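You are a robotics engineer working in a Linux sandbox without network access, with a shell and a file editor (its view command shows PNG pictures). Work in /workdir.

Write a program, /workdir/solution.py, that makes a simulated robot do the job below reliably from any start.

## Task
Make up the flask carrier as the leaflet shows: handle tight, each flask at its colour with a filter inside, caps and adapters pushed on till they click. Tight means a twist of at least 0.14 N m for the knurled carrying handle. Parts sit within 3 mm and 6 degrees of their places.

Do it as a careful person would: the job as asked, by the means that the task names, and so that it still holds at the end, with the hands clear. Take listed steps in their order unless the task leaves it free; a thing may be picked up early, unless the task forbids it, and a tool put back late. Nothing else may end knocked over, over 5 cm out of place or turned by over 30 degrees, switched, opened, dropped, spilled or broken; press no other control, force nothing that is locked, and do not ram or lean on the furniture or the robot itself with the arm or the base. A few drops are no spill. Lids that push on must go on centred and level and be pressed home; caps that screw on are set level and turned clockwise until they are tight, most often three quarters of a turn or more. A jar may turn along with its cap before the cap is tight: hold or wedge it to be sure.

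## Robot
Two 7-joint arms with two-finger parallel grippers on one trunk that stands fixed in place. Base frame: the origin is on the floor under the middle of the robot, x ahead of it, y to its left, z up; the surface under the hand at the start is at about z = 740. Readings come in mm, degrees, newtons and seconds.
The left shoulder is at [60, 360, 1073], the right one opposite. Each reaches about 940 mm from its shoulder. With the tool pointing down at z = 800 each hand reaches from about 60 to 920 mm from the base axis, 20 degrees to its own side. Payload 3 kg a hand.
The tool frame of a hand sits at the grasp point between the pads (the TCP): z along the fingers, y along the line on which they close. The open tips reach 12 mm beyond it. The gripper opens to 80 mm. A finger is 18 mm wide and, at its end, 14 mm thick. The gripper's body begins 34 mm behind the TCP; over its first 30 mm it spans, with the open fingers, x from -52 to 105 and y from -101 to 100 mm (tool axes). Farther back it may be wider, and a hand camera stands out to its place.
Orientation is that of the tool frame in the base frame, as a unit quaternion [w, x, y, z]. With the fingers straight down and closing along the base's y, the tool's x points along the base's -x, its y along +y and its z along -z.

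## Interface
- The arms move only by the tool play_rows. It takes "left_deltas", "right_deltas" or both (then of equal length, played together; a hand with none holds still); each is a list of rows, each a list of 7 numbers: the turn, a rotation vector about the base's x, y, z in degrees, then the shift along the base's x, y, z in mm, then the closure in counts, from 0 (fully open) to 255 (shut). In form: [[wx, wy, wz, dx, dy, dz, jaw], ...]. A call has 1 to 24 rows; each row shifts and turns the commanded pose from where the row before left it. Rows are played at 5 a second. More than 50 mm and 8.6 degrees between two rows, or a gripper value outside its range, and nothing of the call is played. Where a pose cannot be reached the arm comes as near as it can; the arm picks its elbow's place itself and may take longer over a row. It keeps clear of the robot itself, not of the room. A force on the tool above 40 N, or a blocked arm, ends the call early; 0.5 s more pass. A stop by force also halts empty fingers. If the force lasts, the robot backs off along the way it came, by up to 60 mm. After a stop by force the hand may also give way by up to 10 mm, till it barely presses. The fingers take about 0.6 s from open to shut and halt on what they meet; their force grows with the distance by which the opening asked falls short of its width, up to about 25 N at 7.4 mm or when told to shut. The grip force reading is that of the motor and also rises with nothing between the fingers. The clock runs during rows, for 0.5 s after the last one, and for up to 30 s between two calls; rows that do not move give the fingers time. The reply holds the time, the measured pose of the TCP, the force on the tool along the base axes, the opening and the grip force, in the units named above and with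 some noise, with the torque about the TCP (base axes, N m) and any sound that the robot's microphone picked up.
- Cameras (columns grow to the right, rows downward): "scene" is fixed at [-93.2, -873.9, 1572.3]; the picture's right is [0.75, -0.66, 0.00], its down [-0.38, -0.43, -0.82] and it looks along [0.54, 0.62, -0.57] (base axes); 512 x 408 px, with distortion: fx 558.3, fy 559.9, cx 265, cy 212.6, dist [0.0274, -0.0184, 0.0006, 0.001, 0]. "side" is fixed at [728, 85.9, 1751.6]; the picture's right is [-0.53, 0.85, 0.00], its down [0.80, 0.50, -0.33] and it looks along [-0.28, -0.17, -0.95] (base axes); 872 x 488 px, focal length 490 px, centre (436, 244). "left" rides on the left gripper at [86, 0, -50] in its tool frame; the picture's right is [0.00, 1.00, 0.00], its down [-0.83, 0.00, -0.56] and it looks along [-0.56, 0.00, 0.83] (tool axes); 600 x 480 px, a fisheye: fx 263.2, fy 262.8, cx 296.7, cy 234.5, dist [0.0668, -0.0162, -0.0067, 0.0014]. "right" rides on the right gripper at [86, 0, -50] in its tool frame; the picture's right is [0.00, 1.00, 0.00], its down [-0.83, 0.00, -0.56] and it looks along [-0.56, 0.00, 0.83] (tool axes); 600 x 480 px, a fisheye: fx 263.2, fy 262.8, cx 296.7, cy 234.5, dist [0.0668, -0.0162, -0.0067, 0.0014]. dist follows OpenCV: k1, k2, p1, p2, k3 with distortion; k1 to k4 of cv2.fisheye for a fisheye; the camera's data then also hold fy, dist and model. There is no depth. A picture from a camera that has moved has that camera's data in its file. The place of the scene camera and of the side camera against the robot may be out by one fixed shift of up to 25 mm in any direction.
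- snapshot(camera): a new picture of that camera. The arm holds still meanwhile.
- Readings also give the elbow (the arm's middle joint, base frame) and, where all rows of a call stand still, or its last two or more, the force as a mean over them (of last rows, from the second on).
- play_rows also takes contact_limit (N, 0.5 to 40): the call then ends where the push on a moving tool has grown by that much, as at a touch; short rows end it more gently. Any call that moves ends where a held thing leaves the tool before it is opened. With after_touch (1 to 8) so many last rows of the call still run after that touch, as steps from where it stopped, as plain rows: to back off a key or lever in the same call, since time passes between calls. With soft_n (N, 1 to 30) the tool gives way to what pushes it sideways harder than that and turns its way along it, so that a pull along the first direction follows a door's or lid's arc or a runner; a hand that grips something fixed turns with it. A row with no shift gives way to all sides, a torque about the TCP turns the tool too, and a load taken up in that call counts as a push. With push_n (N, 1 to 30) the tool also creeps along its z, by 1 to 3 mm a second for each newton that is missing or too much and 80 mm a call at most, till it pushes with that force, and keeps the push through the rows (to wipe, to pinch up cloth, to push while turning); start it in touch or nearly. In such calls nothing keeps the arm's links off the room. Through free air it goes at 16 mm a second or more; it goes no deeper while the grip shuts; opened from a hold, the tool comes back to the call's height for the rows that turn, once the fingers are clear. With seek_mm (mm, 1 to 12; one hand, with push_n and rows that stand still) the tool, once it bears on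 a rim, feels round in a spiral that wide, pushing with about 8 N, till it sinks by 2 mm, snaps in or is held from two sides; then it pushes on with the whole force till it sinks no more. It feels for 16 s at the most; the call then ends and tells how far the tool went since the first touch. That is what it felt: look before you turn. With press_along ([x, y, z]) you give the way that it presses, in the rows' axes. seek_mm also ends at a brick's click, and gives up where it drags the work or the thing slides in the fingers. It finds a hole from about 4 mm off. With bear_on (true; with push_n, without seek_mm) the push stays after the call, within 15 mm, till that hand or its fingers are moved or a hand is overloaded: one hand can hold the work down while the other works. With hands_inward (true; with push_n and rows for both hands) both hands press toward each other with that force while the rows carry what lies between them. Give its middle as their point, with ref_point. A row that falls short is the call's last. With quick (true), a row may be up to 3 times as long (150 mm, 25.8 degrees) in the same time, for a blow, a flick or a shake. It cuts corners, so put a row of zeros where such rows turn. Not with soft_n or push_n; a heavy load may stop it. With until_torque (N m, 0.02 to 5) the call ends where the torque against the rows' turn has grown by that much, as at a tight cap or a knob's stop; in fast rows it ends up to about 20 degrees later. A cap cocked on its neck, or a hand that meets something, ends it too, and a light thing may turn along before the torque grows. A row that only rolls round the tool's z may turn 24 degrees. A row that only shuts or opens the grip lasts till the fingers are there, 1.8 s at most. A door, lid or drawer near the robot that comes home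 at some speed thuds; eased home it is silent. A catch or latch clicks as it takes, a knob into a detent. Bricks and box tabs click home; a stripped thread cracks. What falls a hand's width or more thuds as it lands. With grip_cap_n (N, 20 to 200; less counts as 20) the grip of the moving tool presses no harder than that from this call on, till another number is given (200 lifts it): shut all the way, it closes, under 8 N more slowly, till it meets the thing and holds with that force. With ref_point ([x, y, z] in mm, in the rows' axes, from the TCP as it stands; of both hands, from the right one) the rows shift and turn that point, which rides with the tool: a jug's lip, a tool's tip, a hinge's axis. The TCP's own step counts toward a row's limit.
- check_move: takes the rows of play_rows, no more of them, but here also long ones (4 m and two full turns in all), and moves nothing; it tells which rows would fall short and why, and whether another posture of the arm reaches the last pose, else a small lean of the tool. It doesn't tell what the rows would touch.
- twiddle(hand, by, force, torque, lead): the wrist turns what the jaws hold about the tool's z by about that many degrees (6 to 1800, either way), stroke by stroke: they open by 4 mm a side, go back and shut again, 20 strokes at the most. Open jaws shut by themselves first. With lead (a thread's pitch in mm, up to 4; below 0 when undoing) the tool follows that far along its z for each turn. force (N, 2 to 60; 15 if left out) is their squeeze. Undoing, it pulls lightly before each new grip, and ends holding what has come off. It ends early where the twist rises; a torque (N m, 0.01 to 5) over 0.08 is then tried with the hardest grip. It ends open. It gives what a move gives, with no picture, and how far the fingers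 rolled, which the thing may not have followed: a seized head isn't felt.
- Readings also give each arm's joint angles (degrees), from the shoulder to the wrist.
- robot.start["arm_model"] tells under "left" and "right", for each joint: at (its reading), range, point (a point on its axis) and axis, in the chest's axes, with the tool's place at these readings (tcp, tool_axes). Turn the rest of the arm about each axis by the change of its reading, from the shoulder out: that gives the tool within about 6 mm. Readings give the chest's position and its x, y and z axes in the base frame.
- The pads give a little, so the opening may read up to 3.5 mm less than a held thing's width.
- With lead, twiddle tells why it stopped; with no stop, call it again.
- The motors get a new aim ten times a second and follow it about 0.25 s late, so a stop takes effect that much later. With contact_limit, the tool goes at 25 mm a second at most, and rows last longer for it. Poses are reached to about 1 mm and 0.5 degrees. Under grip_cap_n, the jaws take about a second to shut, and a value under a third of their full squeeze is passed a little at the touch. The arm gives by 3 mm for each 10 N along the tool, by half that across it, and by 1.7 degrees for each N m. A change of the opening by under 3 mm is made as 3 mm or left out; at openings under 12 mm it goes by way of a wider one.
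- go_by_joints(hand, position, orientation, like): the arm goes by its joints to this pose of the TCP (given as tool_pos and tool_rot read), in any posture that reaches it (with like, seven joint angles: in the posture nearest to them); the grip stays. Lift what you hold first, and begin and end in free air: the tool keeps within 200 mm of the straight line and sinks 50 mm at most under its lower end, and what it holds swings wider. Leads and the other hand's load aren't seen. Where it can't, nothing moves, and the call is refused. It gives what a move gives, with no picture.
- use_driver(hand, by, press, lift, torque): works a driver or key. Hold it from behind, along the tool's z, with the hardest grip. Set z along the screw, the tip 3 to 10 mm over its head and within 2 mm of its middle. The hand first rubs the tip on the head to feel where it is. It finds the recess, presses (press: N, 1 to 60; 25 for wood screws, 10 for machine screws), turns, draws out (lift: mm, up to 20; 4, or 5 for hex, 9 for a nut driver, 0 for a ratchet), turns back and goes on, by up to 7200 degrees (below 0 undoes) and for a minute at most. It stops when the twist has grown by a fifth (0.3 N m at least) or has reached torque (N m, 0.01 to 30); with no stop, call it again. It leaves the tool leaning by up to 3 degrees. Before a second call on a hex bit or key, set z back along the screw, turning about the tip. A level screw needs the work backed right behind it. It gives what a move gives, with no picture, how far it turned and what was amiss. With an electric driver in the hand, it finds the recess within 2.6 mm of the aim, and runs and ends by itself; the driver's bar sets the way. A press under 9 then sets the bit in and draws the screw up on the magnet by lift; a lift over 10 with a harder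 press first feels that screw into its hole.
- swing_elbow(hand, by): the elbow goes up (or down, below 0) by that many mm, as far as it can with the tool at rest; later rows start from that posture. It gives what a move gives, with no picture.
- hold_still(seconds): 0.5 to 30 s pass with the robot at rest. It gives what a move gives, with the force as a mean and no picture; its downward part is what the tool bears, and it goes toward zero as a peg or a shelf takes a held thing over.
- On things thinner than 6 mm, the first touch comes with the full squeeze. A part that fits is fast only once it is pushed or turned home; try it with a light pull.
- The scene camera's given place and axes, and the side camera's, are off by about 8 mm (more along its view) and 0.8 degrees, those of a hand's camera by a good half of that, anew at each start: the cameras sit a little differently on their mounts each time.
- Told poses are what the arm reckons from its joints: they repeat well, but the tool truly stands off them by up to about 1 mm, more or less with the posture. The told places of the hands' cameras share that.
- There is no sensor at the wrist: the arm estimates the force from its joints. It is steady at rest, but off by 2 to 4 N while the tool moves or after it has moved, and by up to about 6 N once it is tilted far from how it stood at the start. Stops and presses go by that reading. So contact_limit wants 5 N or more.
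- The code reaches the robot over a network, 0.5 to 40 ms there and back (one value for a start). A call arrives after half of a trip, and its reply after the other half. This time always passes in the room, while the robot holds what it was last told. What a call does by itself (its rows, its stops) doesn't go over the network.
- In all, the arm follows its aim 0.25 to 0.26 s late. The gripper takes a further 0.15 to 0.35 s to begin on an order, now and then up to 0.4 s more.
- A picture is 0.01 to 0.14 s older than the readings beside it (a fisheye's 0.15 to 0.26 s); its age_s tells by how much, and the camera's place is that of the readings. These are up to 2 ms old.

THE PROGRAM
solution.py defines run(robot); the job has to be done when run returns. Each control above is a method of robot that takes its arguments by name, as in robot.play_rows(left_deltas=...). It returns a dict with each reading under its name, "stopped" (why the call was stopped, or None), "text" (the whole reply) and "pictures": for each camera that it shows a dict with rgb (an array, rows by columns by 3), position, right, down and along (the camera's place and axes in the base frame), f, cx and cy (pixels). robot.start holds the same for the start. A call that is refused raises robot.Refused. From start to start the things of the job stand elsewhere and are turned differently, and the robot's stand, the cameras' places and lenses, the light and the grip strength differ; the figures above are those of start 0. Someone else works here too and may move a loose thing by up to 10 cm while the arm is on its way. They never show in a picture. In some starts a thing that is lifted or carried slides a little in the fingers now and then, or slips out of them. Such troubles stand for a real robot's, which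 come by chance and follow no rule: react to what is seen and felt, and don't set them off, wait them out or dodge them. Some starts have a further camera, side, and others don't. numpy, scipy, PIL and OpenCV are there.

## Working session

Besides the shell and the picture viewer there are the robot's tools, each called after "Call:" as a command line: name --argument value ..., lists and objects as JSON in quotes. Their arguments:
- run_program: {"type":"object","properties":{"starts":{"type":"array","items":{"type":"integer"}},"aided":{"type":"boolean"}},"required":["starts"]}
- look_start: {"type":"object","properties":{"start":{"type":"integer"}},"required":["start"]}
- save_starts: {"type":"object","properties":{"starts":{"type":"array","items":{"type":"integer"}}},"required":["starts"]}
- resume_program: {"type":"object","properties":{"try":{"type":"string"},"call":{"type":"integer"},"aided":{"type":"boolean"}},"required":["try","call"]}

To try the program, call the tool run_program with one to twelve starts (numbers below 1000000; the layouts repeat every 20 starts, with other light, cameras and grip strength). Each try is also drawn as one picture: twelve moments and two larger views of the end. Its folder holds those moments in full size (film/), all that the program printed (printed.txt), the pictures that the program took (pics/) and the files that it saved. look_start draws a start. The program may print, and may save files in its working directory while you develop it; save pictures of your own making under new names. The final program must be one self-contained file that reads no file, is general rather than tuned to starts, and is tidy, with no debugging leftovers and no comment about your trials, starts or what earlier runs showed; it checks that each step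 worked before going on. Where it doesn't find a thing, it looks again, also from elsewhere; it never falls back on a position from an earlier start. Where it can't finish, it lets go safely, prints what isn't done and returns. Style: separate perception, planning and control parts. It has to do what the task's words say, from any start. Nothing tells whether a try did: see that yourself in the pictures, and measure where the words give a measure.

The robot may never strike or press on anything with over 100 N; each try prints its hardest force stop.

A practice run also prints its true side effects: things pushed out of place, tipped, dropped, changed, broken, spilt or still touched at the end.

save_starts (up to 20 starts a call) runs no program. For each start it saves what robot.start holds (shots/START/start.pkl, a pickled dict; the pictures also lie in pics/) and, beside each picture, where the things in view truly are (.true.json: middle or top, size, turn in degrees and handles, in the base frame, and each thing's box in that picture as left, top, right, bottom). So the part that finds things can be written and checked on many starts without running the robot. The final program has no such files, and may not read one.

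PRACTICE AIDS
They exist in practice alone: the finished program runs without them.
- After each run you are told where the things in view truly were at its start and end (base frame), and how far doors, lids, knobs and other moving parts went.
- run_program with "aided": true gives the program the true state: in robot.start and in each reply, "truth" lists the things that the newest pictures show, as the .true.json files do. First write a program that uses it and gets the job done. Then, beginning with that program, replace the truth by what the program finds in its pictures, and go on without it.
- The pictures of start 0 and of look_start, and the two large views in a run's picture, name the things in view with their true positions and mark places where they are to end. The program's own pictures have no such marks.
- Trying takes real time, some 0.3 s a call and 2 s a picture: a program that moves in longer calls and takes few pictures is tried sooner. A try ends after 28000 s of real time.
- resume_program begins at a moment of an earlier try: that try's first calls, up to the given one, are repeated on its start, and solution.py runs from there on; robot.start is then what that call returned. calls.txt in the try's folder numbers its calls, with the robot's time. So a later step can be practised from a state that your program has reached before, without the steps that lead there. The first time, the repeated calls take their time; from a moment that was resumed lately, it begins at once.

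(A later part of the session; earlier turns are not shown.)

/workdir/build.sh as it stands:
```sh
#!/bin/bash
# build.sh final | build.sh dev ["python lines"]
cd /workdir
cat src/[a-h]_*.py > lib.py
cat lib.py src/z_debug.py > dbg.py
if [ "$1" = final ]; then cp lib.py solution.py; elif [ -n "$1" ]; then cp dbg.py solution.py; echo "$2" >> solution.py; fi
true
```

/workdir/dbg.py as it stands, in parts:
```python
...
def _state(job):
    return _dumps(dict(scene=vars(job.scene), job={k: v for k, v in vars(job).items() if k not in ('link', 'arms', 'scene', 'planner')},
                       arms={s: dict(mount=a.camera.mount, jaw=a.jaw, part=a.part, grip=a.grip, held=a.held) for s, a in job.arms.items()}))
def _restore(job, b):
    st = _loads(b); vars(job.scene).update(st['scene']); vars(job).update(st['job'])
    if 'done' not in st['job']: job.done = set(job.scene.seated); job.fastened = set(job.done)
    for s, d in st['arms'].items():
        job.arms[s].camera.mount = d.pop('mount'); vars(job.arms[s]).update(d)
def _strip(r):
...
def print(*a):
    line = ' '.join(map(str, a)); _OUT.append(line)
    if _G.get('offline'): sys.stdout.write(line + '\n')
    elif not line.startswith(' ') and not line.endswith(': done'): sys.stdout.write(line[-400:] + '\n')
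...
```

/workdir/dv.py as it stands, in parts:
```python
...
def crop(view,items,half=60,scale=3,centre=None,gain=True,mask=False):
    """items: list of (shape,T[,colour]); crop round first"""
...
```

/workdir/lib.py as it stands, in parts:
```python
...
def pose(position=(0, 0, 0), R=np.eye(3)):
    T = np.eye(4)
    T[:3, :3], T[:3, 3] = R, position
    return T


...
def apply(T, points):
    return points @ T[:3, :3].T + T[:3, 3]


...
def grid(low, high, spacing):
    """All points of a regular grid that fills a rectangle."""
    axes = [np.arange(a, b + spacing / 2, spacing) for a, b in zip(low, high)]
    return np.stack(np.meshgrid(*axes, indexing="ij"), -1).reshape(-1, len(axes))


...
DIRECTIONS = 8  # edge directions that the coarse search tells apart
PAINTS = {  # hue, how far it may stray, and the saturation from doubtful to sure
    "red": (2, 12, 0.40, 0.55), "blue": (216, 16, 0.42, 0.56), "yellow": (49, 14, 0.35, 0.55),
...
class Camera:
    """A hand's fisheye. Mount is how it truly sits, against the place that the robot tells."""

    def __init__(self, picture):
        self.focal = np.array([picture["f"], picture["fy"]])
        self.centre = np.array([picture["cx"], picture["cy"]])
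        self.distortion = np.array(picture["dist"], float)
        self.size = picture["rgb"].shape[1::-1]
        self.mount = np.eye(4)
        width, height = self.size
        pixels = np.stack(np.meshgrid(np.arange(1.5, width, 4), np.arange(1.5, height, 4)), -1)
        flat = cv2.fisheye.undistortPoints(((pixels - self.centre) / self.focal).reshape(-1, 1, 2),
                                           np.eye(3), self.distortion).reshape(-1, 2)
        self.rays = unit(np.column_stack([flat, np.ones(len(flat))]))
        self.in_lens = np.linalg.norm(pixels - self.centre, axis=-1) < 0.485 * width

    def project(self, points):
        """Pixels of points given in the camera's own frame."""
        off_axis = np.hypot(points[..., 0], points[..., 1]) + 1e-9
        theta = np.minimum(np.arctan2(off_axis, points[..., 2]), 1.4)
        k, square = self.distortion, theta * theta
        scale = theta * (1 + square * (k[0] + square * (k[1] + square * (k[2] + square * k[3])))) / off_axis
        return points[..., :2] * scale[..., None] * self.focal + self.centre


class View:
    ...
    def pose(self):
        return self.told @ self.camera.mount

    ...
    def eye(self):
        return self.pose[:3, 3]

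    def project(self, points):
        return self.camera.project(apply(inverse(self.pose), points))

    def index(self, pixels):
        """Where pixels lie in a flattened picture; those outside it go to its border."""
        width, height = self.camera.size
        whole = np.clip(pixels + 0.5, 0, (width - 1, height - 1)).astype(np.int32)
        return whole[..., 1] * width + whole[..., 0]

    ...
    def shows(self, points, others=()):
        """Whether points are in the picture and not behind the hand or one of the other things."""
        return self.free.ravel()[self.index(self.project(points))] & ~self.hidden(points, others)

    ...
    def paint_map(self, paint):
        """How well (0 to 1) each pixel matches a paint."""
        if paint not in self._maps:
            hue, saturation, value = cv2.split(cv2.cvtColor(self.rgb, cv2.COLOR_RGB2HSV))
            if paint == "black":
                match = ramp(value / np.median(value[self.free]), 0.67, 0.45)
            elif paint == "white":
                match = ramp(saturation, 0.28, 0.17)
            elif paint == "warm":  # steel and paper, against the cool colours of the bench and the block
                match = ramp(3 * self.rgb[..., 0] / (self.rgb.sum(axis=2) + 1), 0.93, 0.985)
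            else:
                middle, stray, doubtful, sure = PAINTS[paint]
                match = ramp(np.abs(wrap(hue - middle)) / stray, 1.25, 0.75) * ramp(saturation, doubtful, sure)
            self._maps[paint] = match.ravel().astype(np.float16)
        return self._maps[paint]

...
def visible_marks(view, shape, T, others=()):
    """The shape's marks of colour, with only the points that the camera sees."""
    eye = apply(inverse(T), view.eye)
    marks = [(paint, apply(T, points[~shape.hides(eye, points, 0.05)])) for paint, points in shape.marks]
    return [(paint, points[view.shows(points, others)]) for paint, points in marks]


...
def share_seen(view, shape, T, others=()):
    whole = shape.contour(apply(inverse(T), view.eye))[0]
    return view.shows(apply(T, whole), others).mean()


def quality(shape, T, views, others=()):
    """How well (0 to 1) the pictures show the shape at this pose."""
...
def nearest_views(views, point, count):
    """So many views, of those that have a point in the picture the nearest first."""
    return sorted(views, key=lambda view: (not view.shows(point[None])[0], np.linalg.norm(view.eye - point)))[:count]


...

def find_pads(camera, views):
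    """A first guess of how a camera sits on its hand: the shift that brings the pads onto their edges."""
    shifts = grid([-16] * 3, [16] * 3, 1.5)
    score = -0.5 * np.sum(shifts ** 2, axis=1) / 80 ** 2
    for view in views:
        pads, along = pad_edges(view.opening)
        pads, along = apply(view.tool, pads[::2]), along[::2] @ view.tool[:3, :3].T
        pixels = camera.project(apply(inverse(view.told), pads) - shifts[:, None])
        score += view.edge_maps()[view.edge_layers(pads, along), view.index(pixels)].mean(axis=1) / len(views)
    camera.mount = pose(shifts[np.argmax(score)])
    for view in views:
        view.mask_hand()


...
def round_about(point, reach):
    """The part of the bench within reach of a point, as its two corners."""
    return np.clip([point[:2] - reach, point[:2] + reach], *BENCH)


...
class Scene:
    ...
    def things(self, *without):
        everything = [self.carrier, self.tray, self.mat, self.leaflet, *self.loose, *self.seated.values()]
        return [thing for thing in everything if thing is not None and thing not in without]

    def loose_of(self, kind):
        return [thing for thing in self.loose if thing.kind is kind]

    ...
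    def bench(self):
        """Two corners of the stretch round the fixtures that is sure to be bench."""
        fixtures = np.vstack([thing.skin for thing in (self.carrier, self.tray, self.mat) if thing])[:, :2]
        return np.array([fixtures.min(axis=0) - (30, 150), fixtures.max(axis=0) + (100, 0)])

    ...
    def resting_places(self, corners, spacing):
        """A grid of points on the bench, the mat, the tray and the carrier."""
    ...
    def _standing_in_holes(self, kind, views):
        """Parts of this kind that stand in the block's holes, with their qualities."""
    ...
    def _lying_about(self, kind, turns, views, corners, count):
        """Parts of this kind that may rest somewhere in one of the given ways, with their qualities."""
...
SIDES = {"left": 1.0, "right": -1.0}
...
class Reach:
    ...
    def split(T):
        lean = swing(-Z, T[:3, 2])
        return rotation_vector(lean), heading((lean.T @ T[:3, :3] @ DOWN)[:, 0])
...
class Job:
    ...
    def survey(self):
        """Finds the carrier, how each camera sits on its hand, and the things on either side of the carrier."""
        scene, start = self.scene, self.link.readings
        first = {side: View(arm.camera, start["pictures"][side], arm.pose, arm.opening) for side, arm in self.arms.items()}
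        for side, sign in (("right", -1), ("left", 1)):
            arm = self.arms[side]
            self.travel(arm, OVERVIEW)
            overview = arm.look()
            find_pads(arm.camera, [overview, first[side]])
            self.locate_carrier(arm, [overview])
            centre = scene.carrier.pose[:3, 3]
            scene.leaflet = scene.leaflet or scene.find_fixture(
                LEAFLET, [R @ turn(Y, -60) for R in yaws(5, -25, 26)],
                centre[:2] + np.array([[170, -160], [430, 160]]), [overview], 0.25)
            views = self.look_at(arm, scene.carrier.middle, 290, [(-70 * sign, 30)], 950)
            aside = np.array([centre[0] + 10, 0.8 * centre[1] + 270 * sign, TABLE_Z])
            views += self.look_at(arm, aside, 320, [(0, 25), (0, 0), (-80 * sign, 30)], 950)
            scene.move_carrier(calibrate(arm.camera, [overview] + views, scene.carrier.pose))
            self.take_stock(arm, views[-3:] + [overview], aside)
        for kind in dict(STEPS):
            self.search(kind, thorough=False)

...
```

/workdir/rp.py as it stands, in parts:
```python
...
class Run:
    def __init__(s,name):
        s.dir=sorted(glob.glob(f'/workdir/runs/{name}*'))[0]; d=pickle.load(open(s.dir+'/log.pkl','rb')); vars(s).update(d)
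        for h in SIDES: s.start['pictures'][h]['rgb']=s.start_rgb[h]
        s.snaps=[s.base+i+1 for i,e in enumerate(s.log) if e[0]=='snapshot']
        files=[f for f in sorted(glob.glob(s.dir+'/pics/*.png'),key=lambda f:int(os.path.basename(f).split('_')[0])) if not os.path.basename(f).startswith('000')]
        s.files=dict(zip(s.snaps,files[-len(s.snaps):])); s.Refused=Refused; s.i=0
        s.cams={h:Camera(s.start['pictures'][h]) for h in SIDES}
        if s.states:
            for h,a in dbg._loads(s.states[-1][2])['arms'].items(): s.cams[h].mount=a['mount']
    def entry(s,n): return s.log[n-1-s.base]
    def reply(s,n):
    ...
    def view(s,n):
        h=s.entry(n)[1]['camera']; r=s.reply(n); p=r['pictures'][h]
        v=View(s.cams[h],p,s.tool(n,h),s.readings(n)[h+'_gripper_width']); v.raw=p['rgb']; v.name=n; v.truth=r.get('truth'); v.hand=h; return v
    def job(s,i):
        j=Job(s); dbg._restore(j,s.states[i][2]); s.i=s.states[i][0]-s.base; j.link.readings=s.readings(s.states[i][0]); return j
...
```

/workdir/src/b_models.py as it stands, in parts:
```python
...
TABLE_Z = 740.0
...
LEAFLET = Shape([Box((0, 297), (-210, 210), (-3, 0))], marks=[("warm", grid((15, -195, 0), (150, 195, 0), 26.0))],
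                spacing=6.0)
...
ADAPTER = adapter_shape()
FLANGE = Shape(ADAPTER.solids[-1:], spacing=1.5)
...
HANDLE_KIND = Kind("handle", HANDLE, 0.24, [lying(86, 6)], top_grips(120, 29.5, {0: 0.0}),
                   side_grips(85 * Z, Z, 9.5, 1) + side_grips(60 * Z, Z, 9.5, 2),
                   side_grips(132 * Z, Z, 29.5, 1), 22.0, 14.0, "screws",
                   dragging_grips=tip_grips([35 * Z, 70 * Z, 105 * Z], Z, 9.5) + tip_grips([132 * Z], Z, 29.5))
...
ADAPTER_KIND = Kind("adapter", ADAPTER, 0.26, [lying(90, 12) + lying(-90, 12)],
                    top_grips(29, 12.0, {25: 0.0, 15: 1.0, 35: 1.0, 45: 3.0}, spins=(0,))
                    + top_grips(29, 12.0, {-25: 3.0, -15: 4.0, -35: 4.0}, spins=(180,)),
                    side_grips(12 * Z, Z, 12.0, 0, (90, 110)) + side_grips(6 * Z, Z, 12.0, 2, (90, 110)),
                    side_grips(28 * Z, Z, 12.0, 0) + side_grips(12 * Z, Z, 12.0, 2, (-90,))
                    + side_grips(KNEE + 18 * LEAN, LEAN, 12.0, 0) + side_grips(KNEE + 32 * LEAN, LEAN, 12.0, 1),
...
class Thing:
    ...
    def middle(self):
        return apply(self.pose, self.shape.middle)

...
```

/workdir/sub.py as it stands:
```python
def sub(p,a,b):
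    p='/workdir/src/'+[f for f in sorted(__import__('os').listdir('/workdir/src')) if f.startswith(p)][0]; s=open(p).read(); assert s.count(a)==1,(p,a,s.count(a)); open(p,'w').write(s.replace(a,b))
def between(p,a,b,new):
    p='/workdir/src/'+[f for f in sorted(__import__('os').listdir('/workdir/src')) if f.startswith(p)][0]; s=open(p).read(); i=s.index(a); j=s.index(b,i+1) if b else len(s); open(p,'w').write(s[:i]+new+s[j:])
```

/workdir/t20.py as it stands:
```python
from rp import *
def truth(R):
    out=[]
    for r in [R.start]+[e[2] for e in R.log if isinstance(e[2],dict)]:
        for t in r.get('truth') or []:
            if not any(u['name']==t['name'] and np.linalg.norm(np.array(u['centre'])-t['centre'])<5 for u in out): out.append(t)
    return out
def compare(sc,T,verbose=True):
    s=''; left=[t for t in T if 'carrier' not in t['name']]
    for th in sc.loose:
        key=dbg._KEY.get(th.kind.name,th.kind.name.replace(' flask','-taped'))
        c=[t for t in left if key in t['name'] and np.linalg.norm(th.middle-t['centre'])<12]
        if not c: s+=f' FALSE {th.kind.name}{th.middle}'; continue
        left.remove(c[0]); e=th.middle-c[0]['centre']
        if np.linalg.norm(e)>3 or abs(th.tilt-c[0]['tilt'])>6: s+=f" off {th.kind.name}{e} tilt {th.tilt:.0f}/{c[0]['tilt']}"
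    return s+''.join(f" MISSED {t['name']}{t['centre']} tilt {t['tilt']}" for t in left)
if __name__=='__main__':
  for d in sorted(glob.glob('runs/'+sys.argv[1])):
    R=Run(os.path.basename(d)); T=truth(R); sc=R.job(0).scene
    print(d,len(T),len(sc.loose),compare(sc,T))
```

View /workdir/v/a.png

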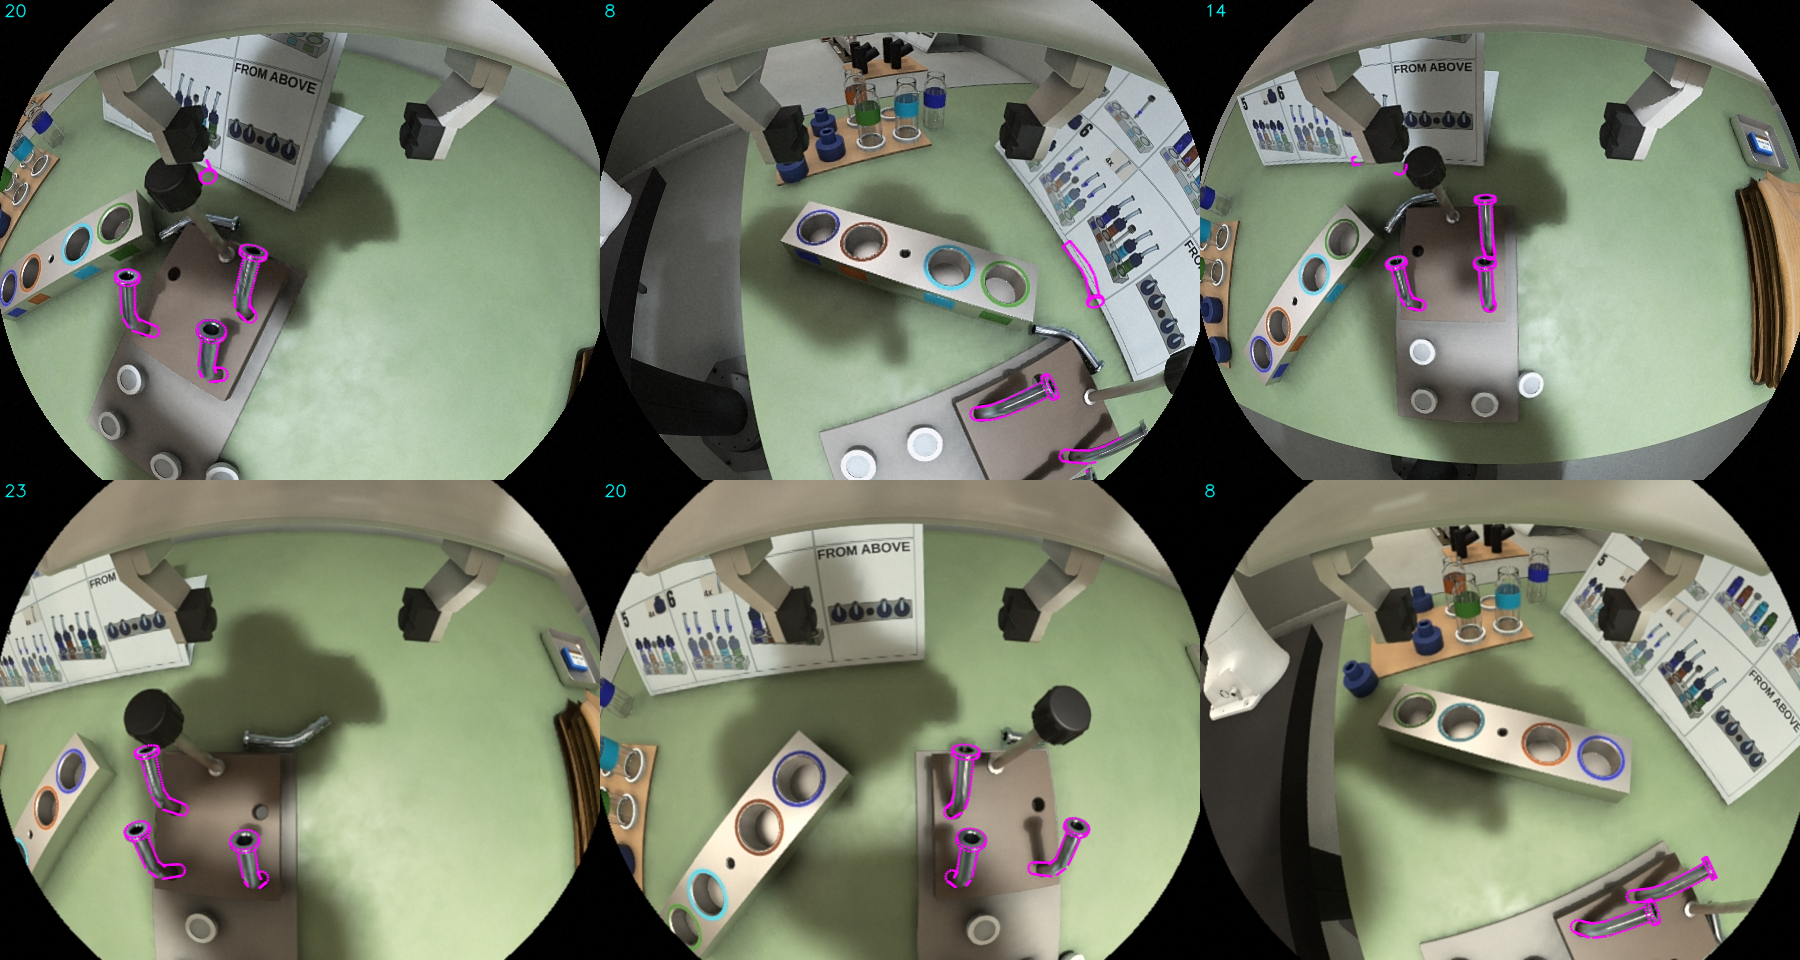

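```bash
cd /workdir && cat > t22.py <<'EOF'
from rp import *
R=Run(sys.argv[1]); sc=R.job(0).scene; P=np.array(eval(sys.argv[2]))
vs=[R.view(n) for n in R.snaps]; vs=[v for v in vs if v.hand=='right']
sc.loose=[t for t in sc.loose if t.kind is not ADAPTER_KIND or t.in_hole]
near=nearest_views(vs,P,8)
best=max(sc._lying_about(ADAPTER_KIND,ADAPTER_KIND.rests[0],near[:4],round_about(P,20),2),key=lambda e:e[0])
t=best[1]; print(best[0],t.middle,t.tilt,sc.leaflet.pose[:3,3])
for v in vs: print(v.name,v.eye,round(np.linalg.norm(v.eye-P)),round(share_seen(v,ADAPTER,t.pose,sc.things()),2),round(quality(ADAPTER,t.pose,[v],sc.things()),2), [round(float(np.mean(v.paint_map(p)[v.index(v.project(s))])),2) for p,s in visible_marks(v,ADAPTER,t.pose,sc.things()) if len(s)])
cv2.imwrite('v/a.png',np.vstack([np.hstack([crop(v,[(ADAPTER,t.pose)] if i else [(FLANGE,pose(t.middle+1000*Z))],centre=t.middle,scale=2) for v in near]) for i in (0,1)]))
EOF
python3 t22.py 019_start48 "(778,-155,750.)"; python3 t22.py 019_start50 "(612,-245,750.)"
```

```text
0.33627415325081506 [ 778.1 -153.9  749.9] 88.62443964194004 [869.9 -29.6 741.5]
5 [ 434.2   -0.5 1057.5] 486 0.66 0.43 [0.93]
8 [ 604.3 -130.4 1007.6] 312 0.94 0.3 [0.89]
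11 [ 527.7 -265.4 1028. ] 390 0.66 0.41 [0.91]
14 [ 662.9 -264.8 1057.9] 347 0.68 0.35 [0.8]
17 [ 636.6 -422.5 1016. ] 403 0.44 0.29 [0.75]
20 [ 716.2 -308.6  997.6] 298 0.83 0.28 [0.61]
23 [ 492.9 -290.3  999.9] 403 0.17 0.23 [1.0]
26 [ 493.  -119.1  999.2] 380 0.73 0.42 [0.99]
0.1809892877629335 [ 607.3 -264.9  747.3] 86.52758460118397 [685.   64.1 741.5]
5 [ 429.3    2.4 1062.4] 438 0.66 0.15 [0.09]
8 [ 412.7  -97.9 1012.7] 361 0.18 0.08 [0.21]
11 [ 336.2 -234.2 1032.4] 395 0.75 0.22 [0.26]
14 [ 473.3 -234.2 1063.5] 343 1.0 0.17 [0.28]
17 [ 445.3 -398.2 1020.4] 353 1.0 0.22 [0.28]
20 [ 509.8 -117.3 1004.1] 302 0.51 0.11 [0.14]
23 [ 509.5 -286.3 1005.2] 278 1.0 0.2 [0.32]
26 [ 289.3 -287.1 1004.3] 413 0.74 0.2 [0.26]
29 [ 290.4 -116.  1004.6] 430 0.28 0.14 [0.19]
63 [ 423.6 -202.4 1013. ] 326 0.96 0.16 [0.27]
66 [ 393.8 -346.4  998.5] 346 0.85 0.26 [0.3]
69 [ 335.  -104.4  998. ] 397 0.61 0.25 [0.15]
72 [ 553.  -202.6 1013.1] 273 0.83 0.18 [0.36]
75 [ 524.7 -346.7  998.4] 282 1.0 0.19 [0.37]
78 [ 465.2 -104.7  997.1] 320 0.84 0.19 [0.14]
81 [ 292.8 -202.  1013.4] 416 0.69 0.17 [0.17]
84 [ 335.1 -413.3 1098.3] 476 0.89 0.26 [0.34]
87 [ 253.   -53.7 1019.2] 488 0.2 0.14 [0.17]
```

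View /workdir/v/a.png

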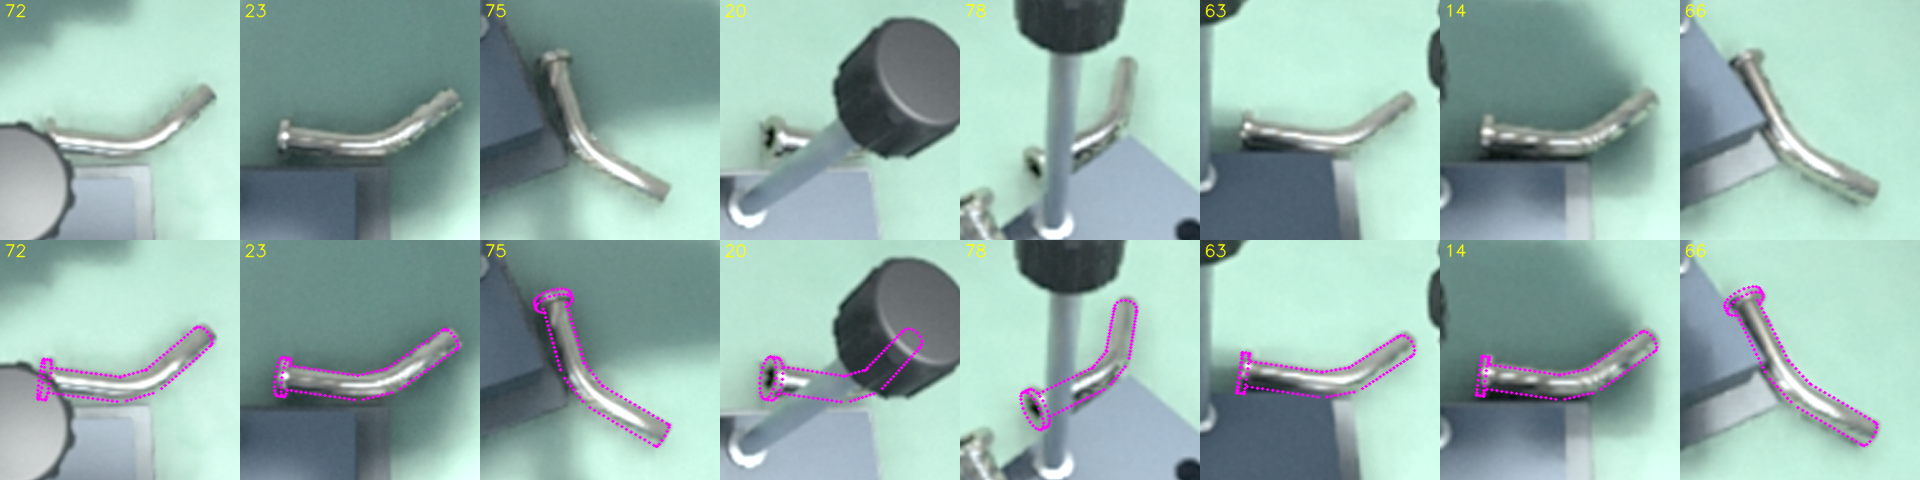

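```bash
cd /workdir && cat > t23.py <<'EOF'
from rp import *
def chroma(px): 
    px=np.vstack(px); c=3*px/(px.sum(axis=1,keepdims=True)+1); return np.median(c,axis=0), np.percentile(c[:,0],[25,75]), np.median(px.mean(axis=1))
TOP=np.array([(x,y,36.) for x in (-78,-15,15,78,-138,138) for y in (-28,-15,15,28)])
for d in sorted(glob.glob('runs/01[789]_*')):
    R=Run(os.path.basename(d)); sc=R.job(0).scene
    vs=[R.view(n) for n in R.snaps[:9]]; vs=[v for v in vs if v.hand=='right']
    get=lambda v,P: v.rgb.reshape(-1,3)[v.index(v.project(P))]
    car=[];ad=[];be=[];tray=[];lf=[];body=[]
    for v in vs:
        P=apply(sc.carrier.pose,TOP); car.append(get(v,P[v.shows(P,sc.things(sc.carrier))]))
        for t in sc.loose_of(ADAPTER_KIND):
            ad+=[get(v,s) for p,s in visible_marks(v,ADAPTER,t.pose,sc.things(t))]
        P=sc.resting_places(sc.bench(),30); P=P[P[:,2]==740]; be.append(get(v,P[v.shows(P,sc.things())]))
        P=apply(sc.tray.pose,grid((0,-50,26),(120,50,26),15)); tray.append(get(v,P[v.shows(P,sc.things(sc.tray))]))
        lf+=[get(v,s) for p,s in visible_marks(v,LEAFLET,sc.leaflet.pose,sc.things(sc.leaflet))]
        body.append(v.rgb[455:470,220:380].reshape(-1,3))
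    f=lambda x: '%.2f %.2f'%tuple(chroma(x)[0][[0,2]])
    print(d[5:],'| car',f(car),'| leaflet',f(lf),'| body',f(body),'| bench',f(be),'| block',f(tray),'| steel',f(ad),np.round(chroma(ad)[1],2).tolist(), round(chroma(be)[2]))
EOF
python3 t23.py
```

```text
017_start1 | car 0.97 1.02 | leaflet 1.03 0.96 | body 0.94 1.03 | bench 0.90 0.97 | block 0.90 1.10 | steel 1.02 0.93 [0.98, 1.05] 141
017_start5 | car 0.92 1.07 | leaflet 0.98 1.00 | body 0.88 1.07 | bench 0.85 1.02 | block 0.84 1.15 | steel 0.93 0.99 [0.88, 0.97] 149
017_start6 | car 0.99 1.00 | leaflet 1.03 0.95 | body 0.95 1.02 | bench 0.92 0.97 | block 0.92 1.08 | steel 1.01 0.93 [0.97, 1.04] 174
017_start7 | car 0.98 1.02 | leaflet 1.02 0.96 | body 0.95 1.02 | bench 0.89 0.98 | block 0.89 1.11 | steel 0.99 0.95 [0.95, 1.03] 137
018_start40 | car 0.96 1.04 | leaflet 1.01 0.97 | body 0.92 1.06 | bench 0.88 1.00 | block 0.88 1.12 | steel 0.98 0.97 [0.93, 1.01] 145
018_start45 | car 0.97 1.00 | leaflet 1.05 0.93 | body 0.94 1.02 | bench 0.92 0.95 | block 0.91 1.07 | steel 0.99 0.94 [0.96, 1.03] 146
019_start42 | car 0.99 1.00 | leaflet 1.04 0.94 | body 0.96 1.01 | bench 0.94 0.95 | block 0.93 1.07 | steel 1.03 0.91 [1.0, 1.06] 188
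019_start43 | car 0.98 1.01 | leaflet 1.04 0.95 | body 0.94 1.02 | bench 0.92 0.96 | block 0.92 1.09 | steel 1.00 0.95 [0.96, 1.03] 148
019_start44 | car 0.89 1.09 | leaflet 0.97 1.00 | body 0.87 1.09 | bench 0.84 1.02 | block 0.84 1.15 | steel 0.92 1.00 [0.88, 0.96] 146
019_start48 | car 0.97 1.02 | leaflet 1.03 0.96 | body 0.93 1.04 | bench 0.90 0.97 | block 0.90 1.10 | steel 0.99 0.96 [0.95, 1.03] 135
019_start49 | car 0.98 1.00 | leaflet 1.00 0.98 | body 0.91 1.05 | bench 0.89 0.99 | block 0.88 1.10 | steel 0.96 0.96 [0.93, 1.0] 197
019_start50 | car 0.91 1.07 | leaflet 0.96 1.01 | body 0.87 1.09 | bench 0.84 1.02 | block 0.83 1.15 | steel 0.90 1.02 [0.87, 0.94] 147
019_start51 | car 0.94 1.04 | leaflet 1.01 0.96 | body 0.93 1.02 | bench 0.87 0.99 | block 0.88 1.11 | steel 0.99 0.94 [0.95, 1.03] 142
019_start52 | car 1.00 0.97 | leaflet 1.06 0.90 | body 0.97 0.97 | bench 0.94 0.91 | block 0.95 1.03 | steel 1.02 0.91 [0.99, 1.05] 143
019_start53 | car 0.94 1.03 | leaflet 1.01 0.96 | body 0.93 1.03 | bench 0.88 0.99 | block 0.88 1.11 | steel 0.97 0.96 [0.93, 1.01] 128
019_start54 | car 0.95 1.00 | leaflet 1.04 0.93 | body 0.94 1.00 | bench 0.92 0.94 | block 0.92 1.05 | steel 1.00 0.91 [0.97, 1.03] 151
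019_start55 | car 0.97 1.02 | leaflet 1.03 0.97 | body 0.98 0.98 | bench 0.91 0.98 | block 0.91 1.09 | steel 1.00 0.94 [0.97, 1.03] 170
019_start56 | car 0.99 0.99 | leaflet 1.04 0.94 | body 0.96 0.98 | bench 0.92 0.95 | block 0.92 1.07 | steel 1.03 0.91 [0.99, 1.06] 137
```

```bash
cd /workdir && cat >> t23.py <<'EOF'
    g=lambda x: chroma(x)[0]
    s=g([R.start_rgb['right'][-10:,200:400].reshape(-1,3).astype(float)]); o=g([vs[0].rgb[-10:,200:400].reshape(-1,3)])
    for ref in (s,o,g(car)): print('        ', *['%.2f'%(g(x)[0]/ref[0]) for x in (ad,be,tray,lf)], end='')
    print()
EOF
python3 t23.py | grep -v car; python3 -c "
from rp import *
ims=[]
for d in sorted(glob.glob('runs/01[789]_*')):
    R=Run(os.path.basename(d)); ims.append(np.hstack([R.start_rgb[h][-60:,100:500] for h in SIDES]))
cv2.imwrite('v/a.png',np.hstack([np.vstack(ims[:9]),np.vstack(ims[9:18])])[:,:,::-1])"
```

```text
         1.07 0.94 0.94 1.08         1.09 0.96 0.96 1.10         1.05 0.93 0.93 1.06
         1.03 0.94 0.93 1.09         1.05 0.96 0.95 1.11         1.01 0.92 0.91 1.06
         1.04 0.94 0.94 1.06         1.06 0.97 0.97 1.09         1.02 0.92 0.92 1.04
         1.04 0.93 0.93 1.07         1.04 0.94 0.93 1.07         1.01 0.91 0.90 1.04
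         1.07 0.96 0.96 1.11         1.07 0.96 0.96 1.10         1.02 0.92 0.92 1.06
         1.04 0.96 0.96 1.09         1.06 0.97 0.97 1.11         1.02 0.94 0.94 1.07
         1.06 0.96 0.95 1.07         1.09 0.99 0.98 1.10         1.04 0.95 0.94 1.06
         1.06 0.97 0.97 1.10         1.07 0.98 0.98 1.11         1.02 0.93 0.93 1.06
         1.04 0.95 0.95 1.09         1.07 0.98 0.98 1.13         1.04 0.95 0.95 1.10
         1.05 0.95 0.95 1.09         1.06 0.97 0.96 1.11         1.02 0.93 0.92 1.06
         1.05 0.97 0.96 1.09         1.06 0.98 0.97 1.10         0.98 0.91 0.90 1.02
         1.03 0.95 0.95 1.10         1.04 0.97 0.97 1.12         0.99 0.92 0.92 1.06
         1.06 0.93 0.93 1.08         1.07 0.95 0.95 1.09         1.06 0.93 0.94 1.08
         1.04 0.96 0.96 1.08         1.06 0.98 0.98 1.10         1.02 0.94 0.95 1.06
         1.05 0.94 0.95 1.09         1.06 0.95 0.95 1.09         1.03 0.93 0.93 1.07
         1.05 0.97 0.96 1.09         1.07 0.98 0.98 1.11         1.05 0.97 0.96 1.09
         1.05 0.95 0.95 1.07         1.06 0.96 0.96 1.08         1.03 0.94 0.94 1.06
         1.05 0.93 0.93 1.06         1.06 0.94 0.94 1.07         1.04 0.92 0.92 1.05
```

View /workdir/v/a.png

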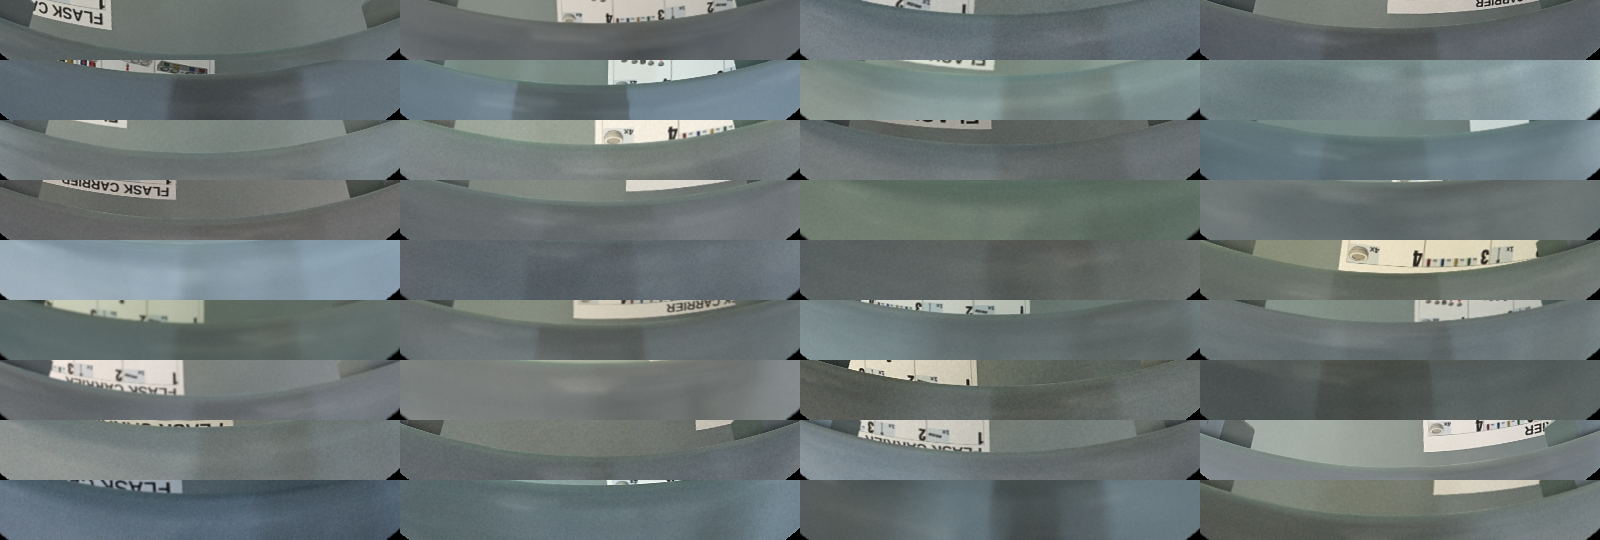

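```bash
cd /workdir && cat > e2.py <<'EOF'
from sub import *
sub('c_', '''PAINTS = {''', '''BENCH_TINT = np.array([0.905, 1.125, 0.97])  # its red, green and blue under white light
PAINTS = {''')
sub('c_', '''    """A hand's fisheye. Mount is how it truly sits, against the place that the robot tells."""''',
 '''    """A hand's fisheye. Mount is how it truly sits, against the place that the robot tells; gains undo its colour cast."""''')
sub('c_', "        self.mount = np.eye(4)\n", "        self.mount, self.gains = np.eye(4), np.ones(3, np.float32)\n")
sub('c_', "            hue, saturation, value = cv2.split(cv2.cvtColor(self.rgb, cv2.COLOR_RGB2HSV))", "            rgb = self.rgb * self.camera.gains\n            hue, saturation, value = cv2.split(cv2.cvtColor(rgb, cv2.COLOR_RGB2HSV))")
sub('c_', "3 * self.rgb[..., 0] / (self.rgb.sum(axis=2) + 1)", "3 * rgb[..., 0] / (rgb.sum(axis=2) + 1)")
sub('c_', '''def find_pads(''', '''def balance_colours(view):
    """Finds a camera's colour cast from a view of the bench."""
    points = grid((380, -400, TABLE_Z), (780, 400, TABLE_Z), 12.0)
    colours = view.rgb.reshape(-1, 3)[view.index(view.project(points[view.shows(points)]))] + 1
    tint = np.median(colours / colours.mean(axis=1, keepdims=True), axis=0)
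    view.camera.gains = np.clip(BENCH_TINT / tint, 0.85, 1.15).astype(np.float32)


def find_pads(''')
sub('g_', "            find_pads(arm.camera, [overview, first[side]])\n", "            find_pads(arm.camera, [overview, first[side]])\n            balance_colours(overview)\n")
sub('z_', "dict(mount=a.camera.mount, jaw", "dict(mount=a.camera.mount, gains=a.camera.gains, jaw")
sub('z_', "job.arms[s].camera.mount = d.pop('mount');", "job.arms[s].camera.mount = d.pop('mount'); job.arms[s].camera.gains = d.pop('gains', job.arms[s].camera.gains);")
EOF
python3 e2.py && ./build.sh && python3 - <<'EOF'
import re
s=open('/workdir/rp.py').read()
s=s.replace("""s.cams[h].mount=a['mount']
""","""s.cams[h].mount=a['mount']; s.cams[h].gains=a.get('gains',s.cams[h].gains)
            if 'gains' not in a and not s.base:
                for h in SIDES: balance_colours(s.view(next(n for n in s.snaps if s.entry(n)[1]['camera']==h)))
""")
open('/workdir/rp.py','w').write(s)
EOF
cat > t24.py <<'EOF'
from rp import *
from t20 import truth
import time
from multiprocessing import Pool
EXTRA={'40':(676,-326),'42':(779,-374),'44':(666,-305),'50':(607,-265),'51':(640,-448),'55':(744,-448)}
def one(d):
    R=Run(os.path.basename(d)); sc=R.job(0).scene; T=[np.array(t['centre'][:2]) for t in truth(R) if 'adapter' in t['name'] and t['tilt']>30]+[np.array(v) for k,v in EXTRA.items() if d.endswith(k)]
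    vs=[R.view(n) for n in R.snaps[:9]]; vs=[v for v in vs if v.hand=='right']; vs=vs[2:5]+vs[:1]+vs[5:]
    sc.loose=[t for t in sc.loose if t.kind is HANDLE_KIND]; t0=time.process_time()
    holes=list(sc._standing_in_holes(ADAPTER_KIND,vs)); sc.loose+=[t for m,t in holes if m>t.sure]
    s=f"{d[5:]} gains {np.round(R.cams['right'].gains,2).tolist()} holes {[round(float(m),2) for m,t in holes]}"
    n=4-len(sc.loose_of(ADAPTER_KIND))
    found=sorted(sc._lying_about(ADAPTER_KIND,ADAPTER_KIND.rests[0],vs,round_about(sc.tray.middle,210),max(n,1)),key=lambda e:-e[0])
    s+=' true '+str([round(float(max([m for m,t in found if np.linalg.norm(t.middle[:2]-p)<6],default=0)),2) for p in T])
    f=[(m,t) for m,t in found if all(np.linalg.norm(t.middle[:2]-p)>35 for p in T)][:2]
    return s+' false '+' '.join(f'{m:.2f}{t.middle.round()}' for m,t in f)+f' {time.process_time()-t0:.0f}s'
if __name__=='__main__':
    cv2.setNumThreads(1)
    with Pool(2) as p:
        for s in p.imap(one,sorted(glob.glob('runs/'+(sys.argv[1] if len(sys.argv)>1 else '01[89]_*')))): print(s)
EOF
OMP_NUM_THREADS=1 python3 t24.py
```

```text
018_start40 gains [1.0199999809265137, 1.0299999713897705, 0.9700000286102295] holes [0.05, 0.3, 0.06, 0.25] true [0.38, 0.37] false  16s
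018_start45 gains [0.9599999785423279, 1.0399999618530273, 1.0199999809265137] holes [0.29, 0.26, 0.3, 0.26] true [] false 0.24[847. -27. 751.] 0.22[844. -17. 750.] 14s
019_start42 gains [0.9399999976158142, 1.100000023841858, 1.0] holes [0.24, 0.04, 0.04, 0.04] true [0.27, 0.31, 0.28] false  17s
019_start43 gains [0.9800000190734863, 1.0299999713897705, 1.0] holes [0.06, 0.3, 0.33, 0.32] true [0.39] false  14s
019_start44 gains [1.059999942779541, 1.0199999809265137, 0.949999988079071] holes [0.32, 0.3, 0.06, 0.29] true [0.42] false 0.17[754. -40. 749.] 13s
019_start48 gains [0.9800000190734863, 1.0499999523162842, 0.9900000095367432] holes [0.27, 0.23, 0.29, 0.05] true [0.0] false 0.25[853. -86. 752.] 0.25[ 847. -122.  752.] 14s
019_start49 gains [1.0099999904632568, 1.0399999618530273, 0.9700000286102295] holes [0.05, 0.29, 0.28, 0.26] true [0.38] false  15s
019_start50 gains [1.059999942779541, 1.0099999904632568, 0.949999988079071] holes [0.26, 0.25, 0.04, 0.28] true [0.31] false 0.18[532. -28. 780.] 0.09[ 250. -147.  750.] 13s
019_start51 gains [1.0099999904632568, 1.0199999809265137, 0.9700000286102295] holes [0.33, 0.05, 0.06, 0.04] true [0.37, 0.37, 0.44] false  16s
019_start52 gains [0.9399999976158142, 1.0499999523162842, 1.0499999523162842] holes [0.23, 0.22, 0.26, 0.26] true [] false 0.31[856. -91. 747.] 0.29[857. -11. 753.] 14s
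019_start53 gains [1.0099999904632568, 1.0299999713897705, 0.9700000286102295] holes [0.31, 0.29, 0.28, 0.05] true [0.28] false 0.19[ 810. -181.  749.] 14s
019_start54 gains [0.9599999785423279, 1.0299999713897705, 1.0199999809265137] holes [0.29, 0.27, 0.27, 0.04] true [0.3] false 0.15[808. -94. 751.] 0.06[ 610. -249.  774.] 14s
019_start55 gains [0.9599999785423279, 1.100000023841858, 0.9800000190734863] holes [0.24, 0.22, 0.05, 0.04] true [0.26, 0.33] false 0.17[ 698. -429.  747.] 17s
019_start56 gains [0.9700000286102295, 1.0299999713897705, 1.0199999809265137] holes [0.31, 0.06, 0.35, 0.06] true [0.38, 0.36] false  16s
```

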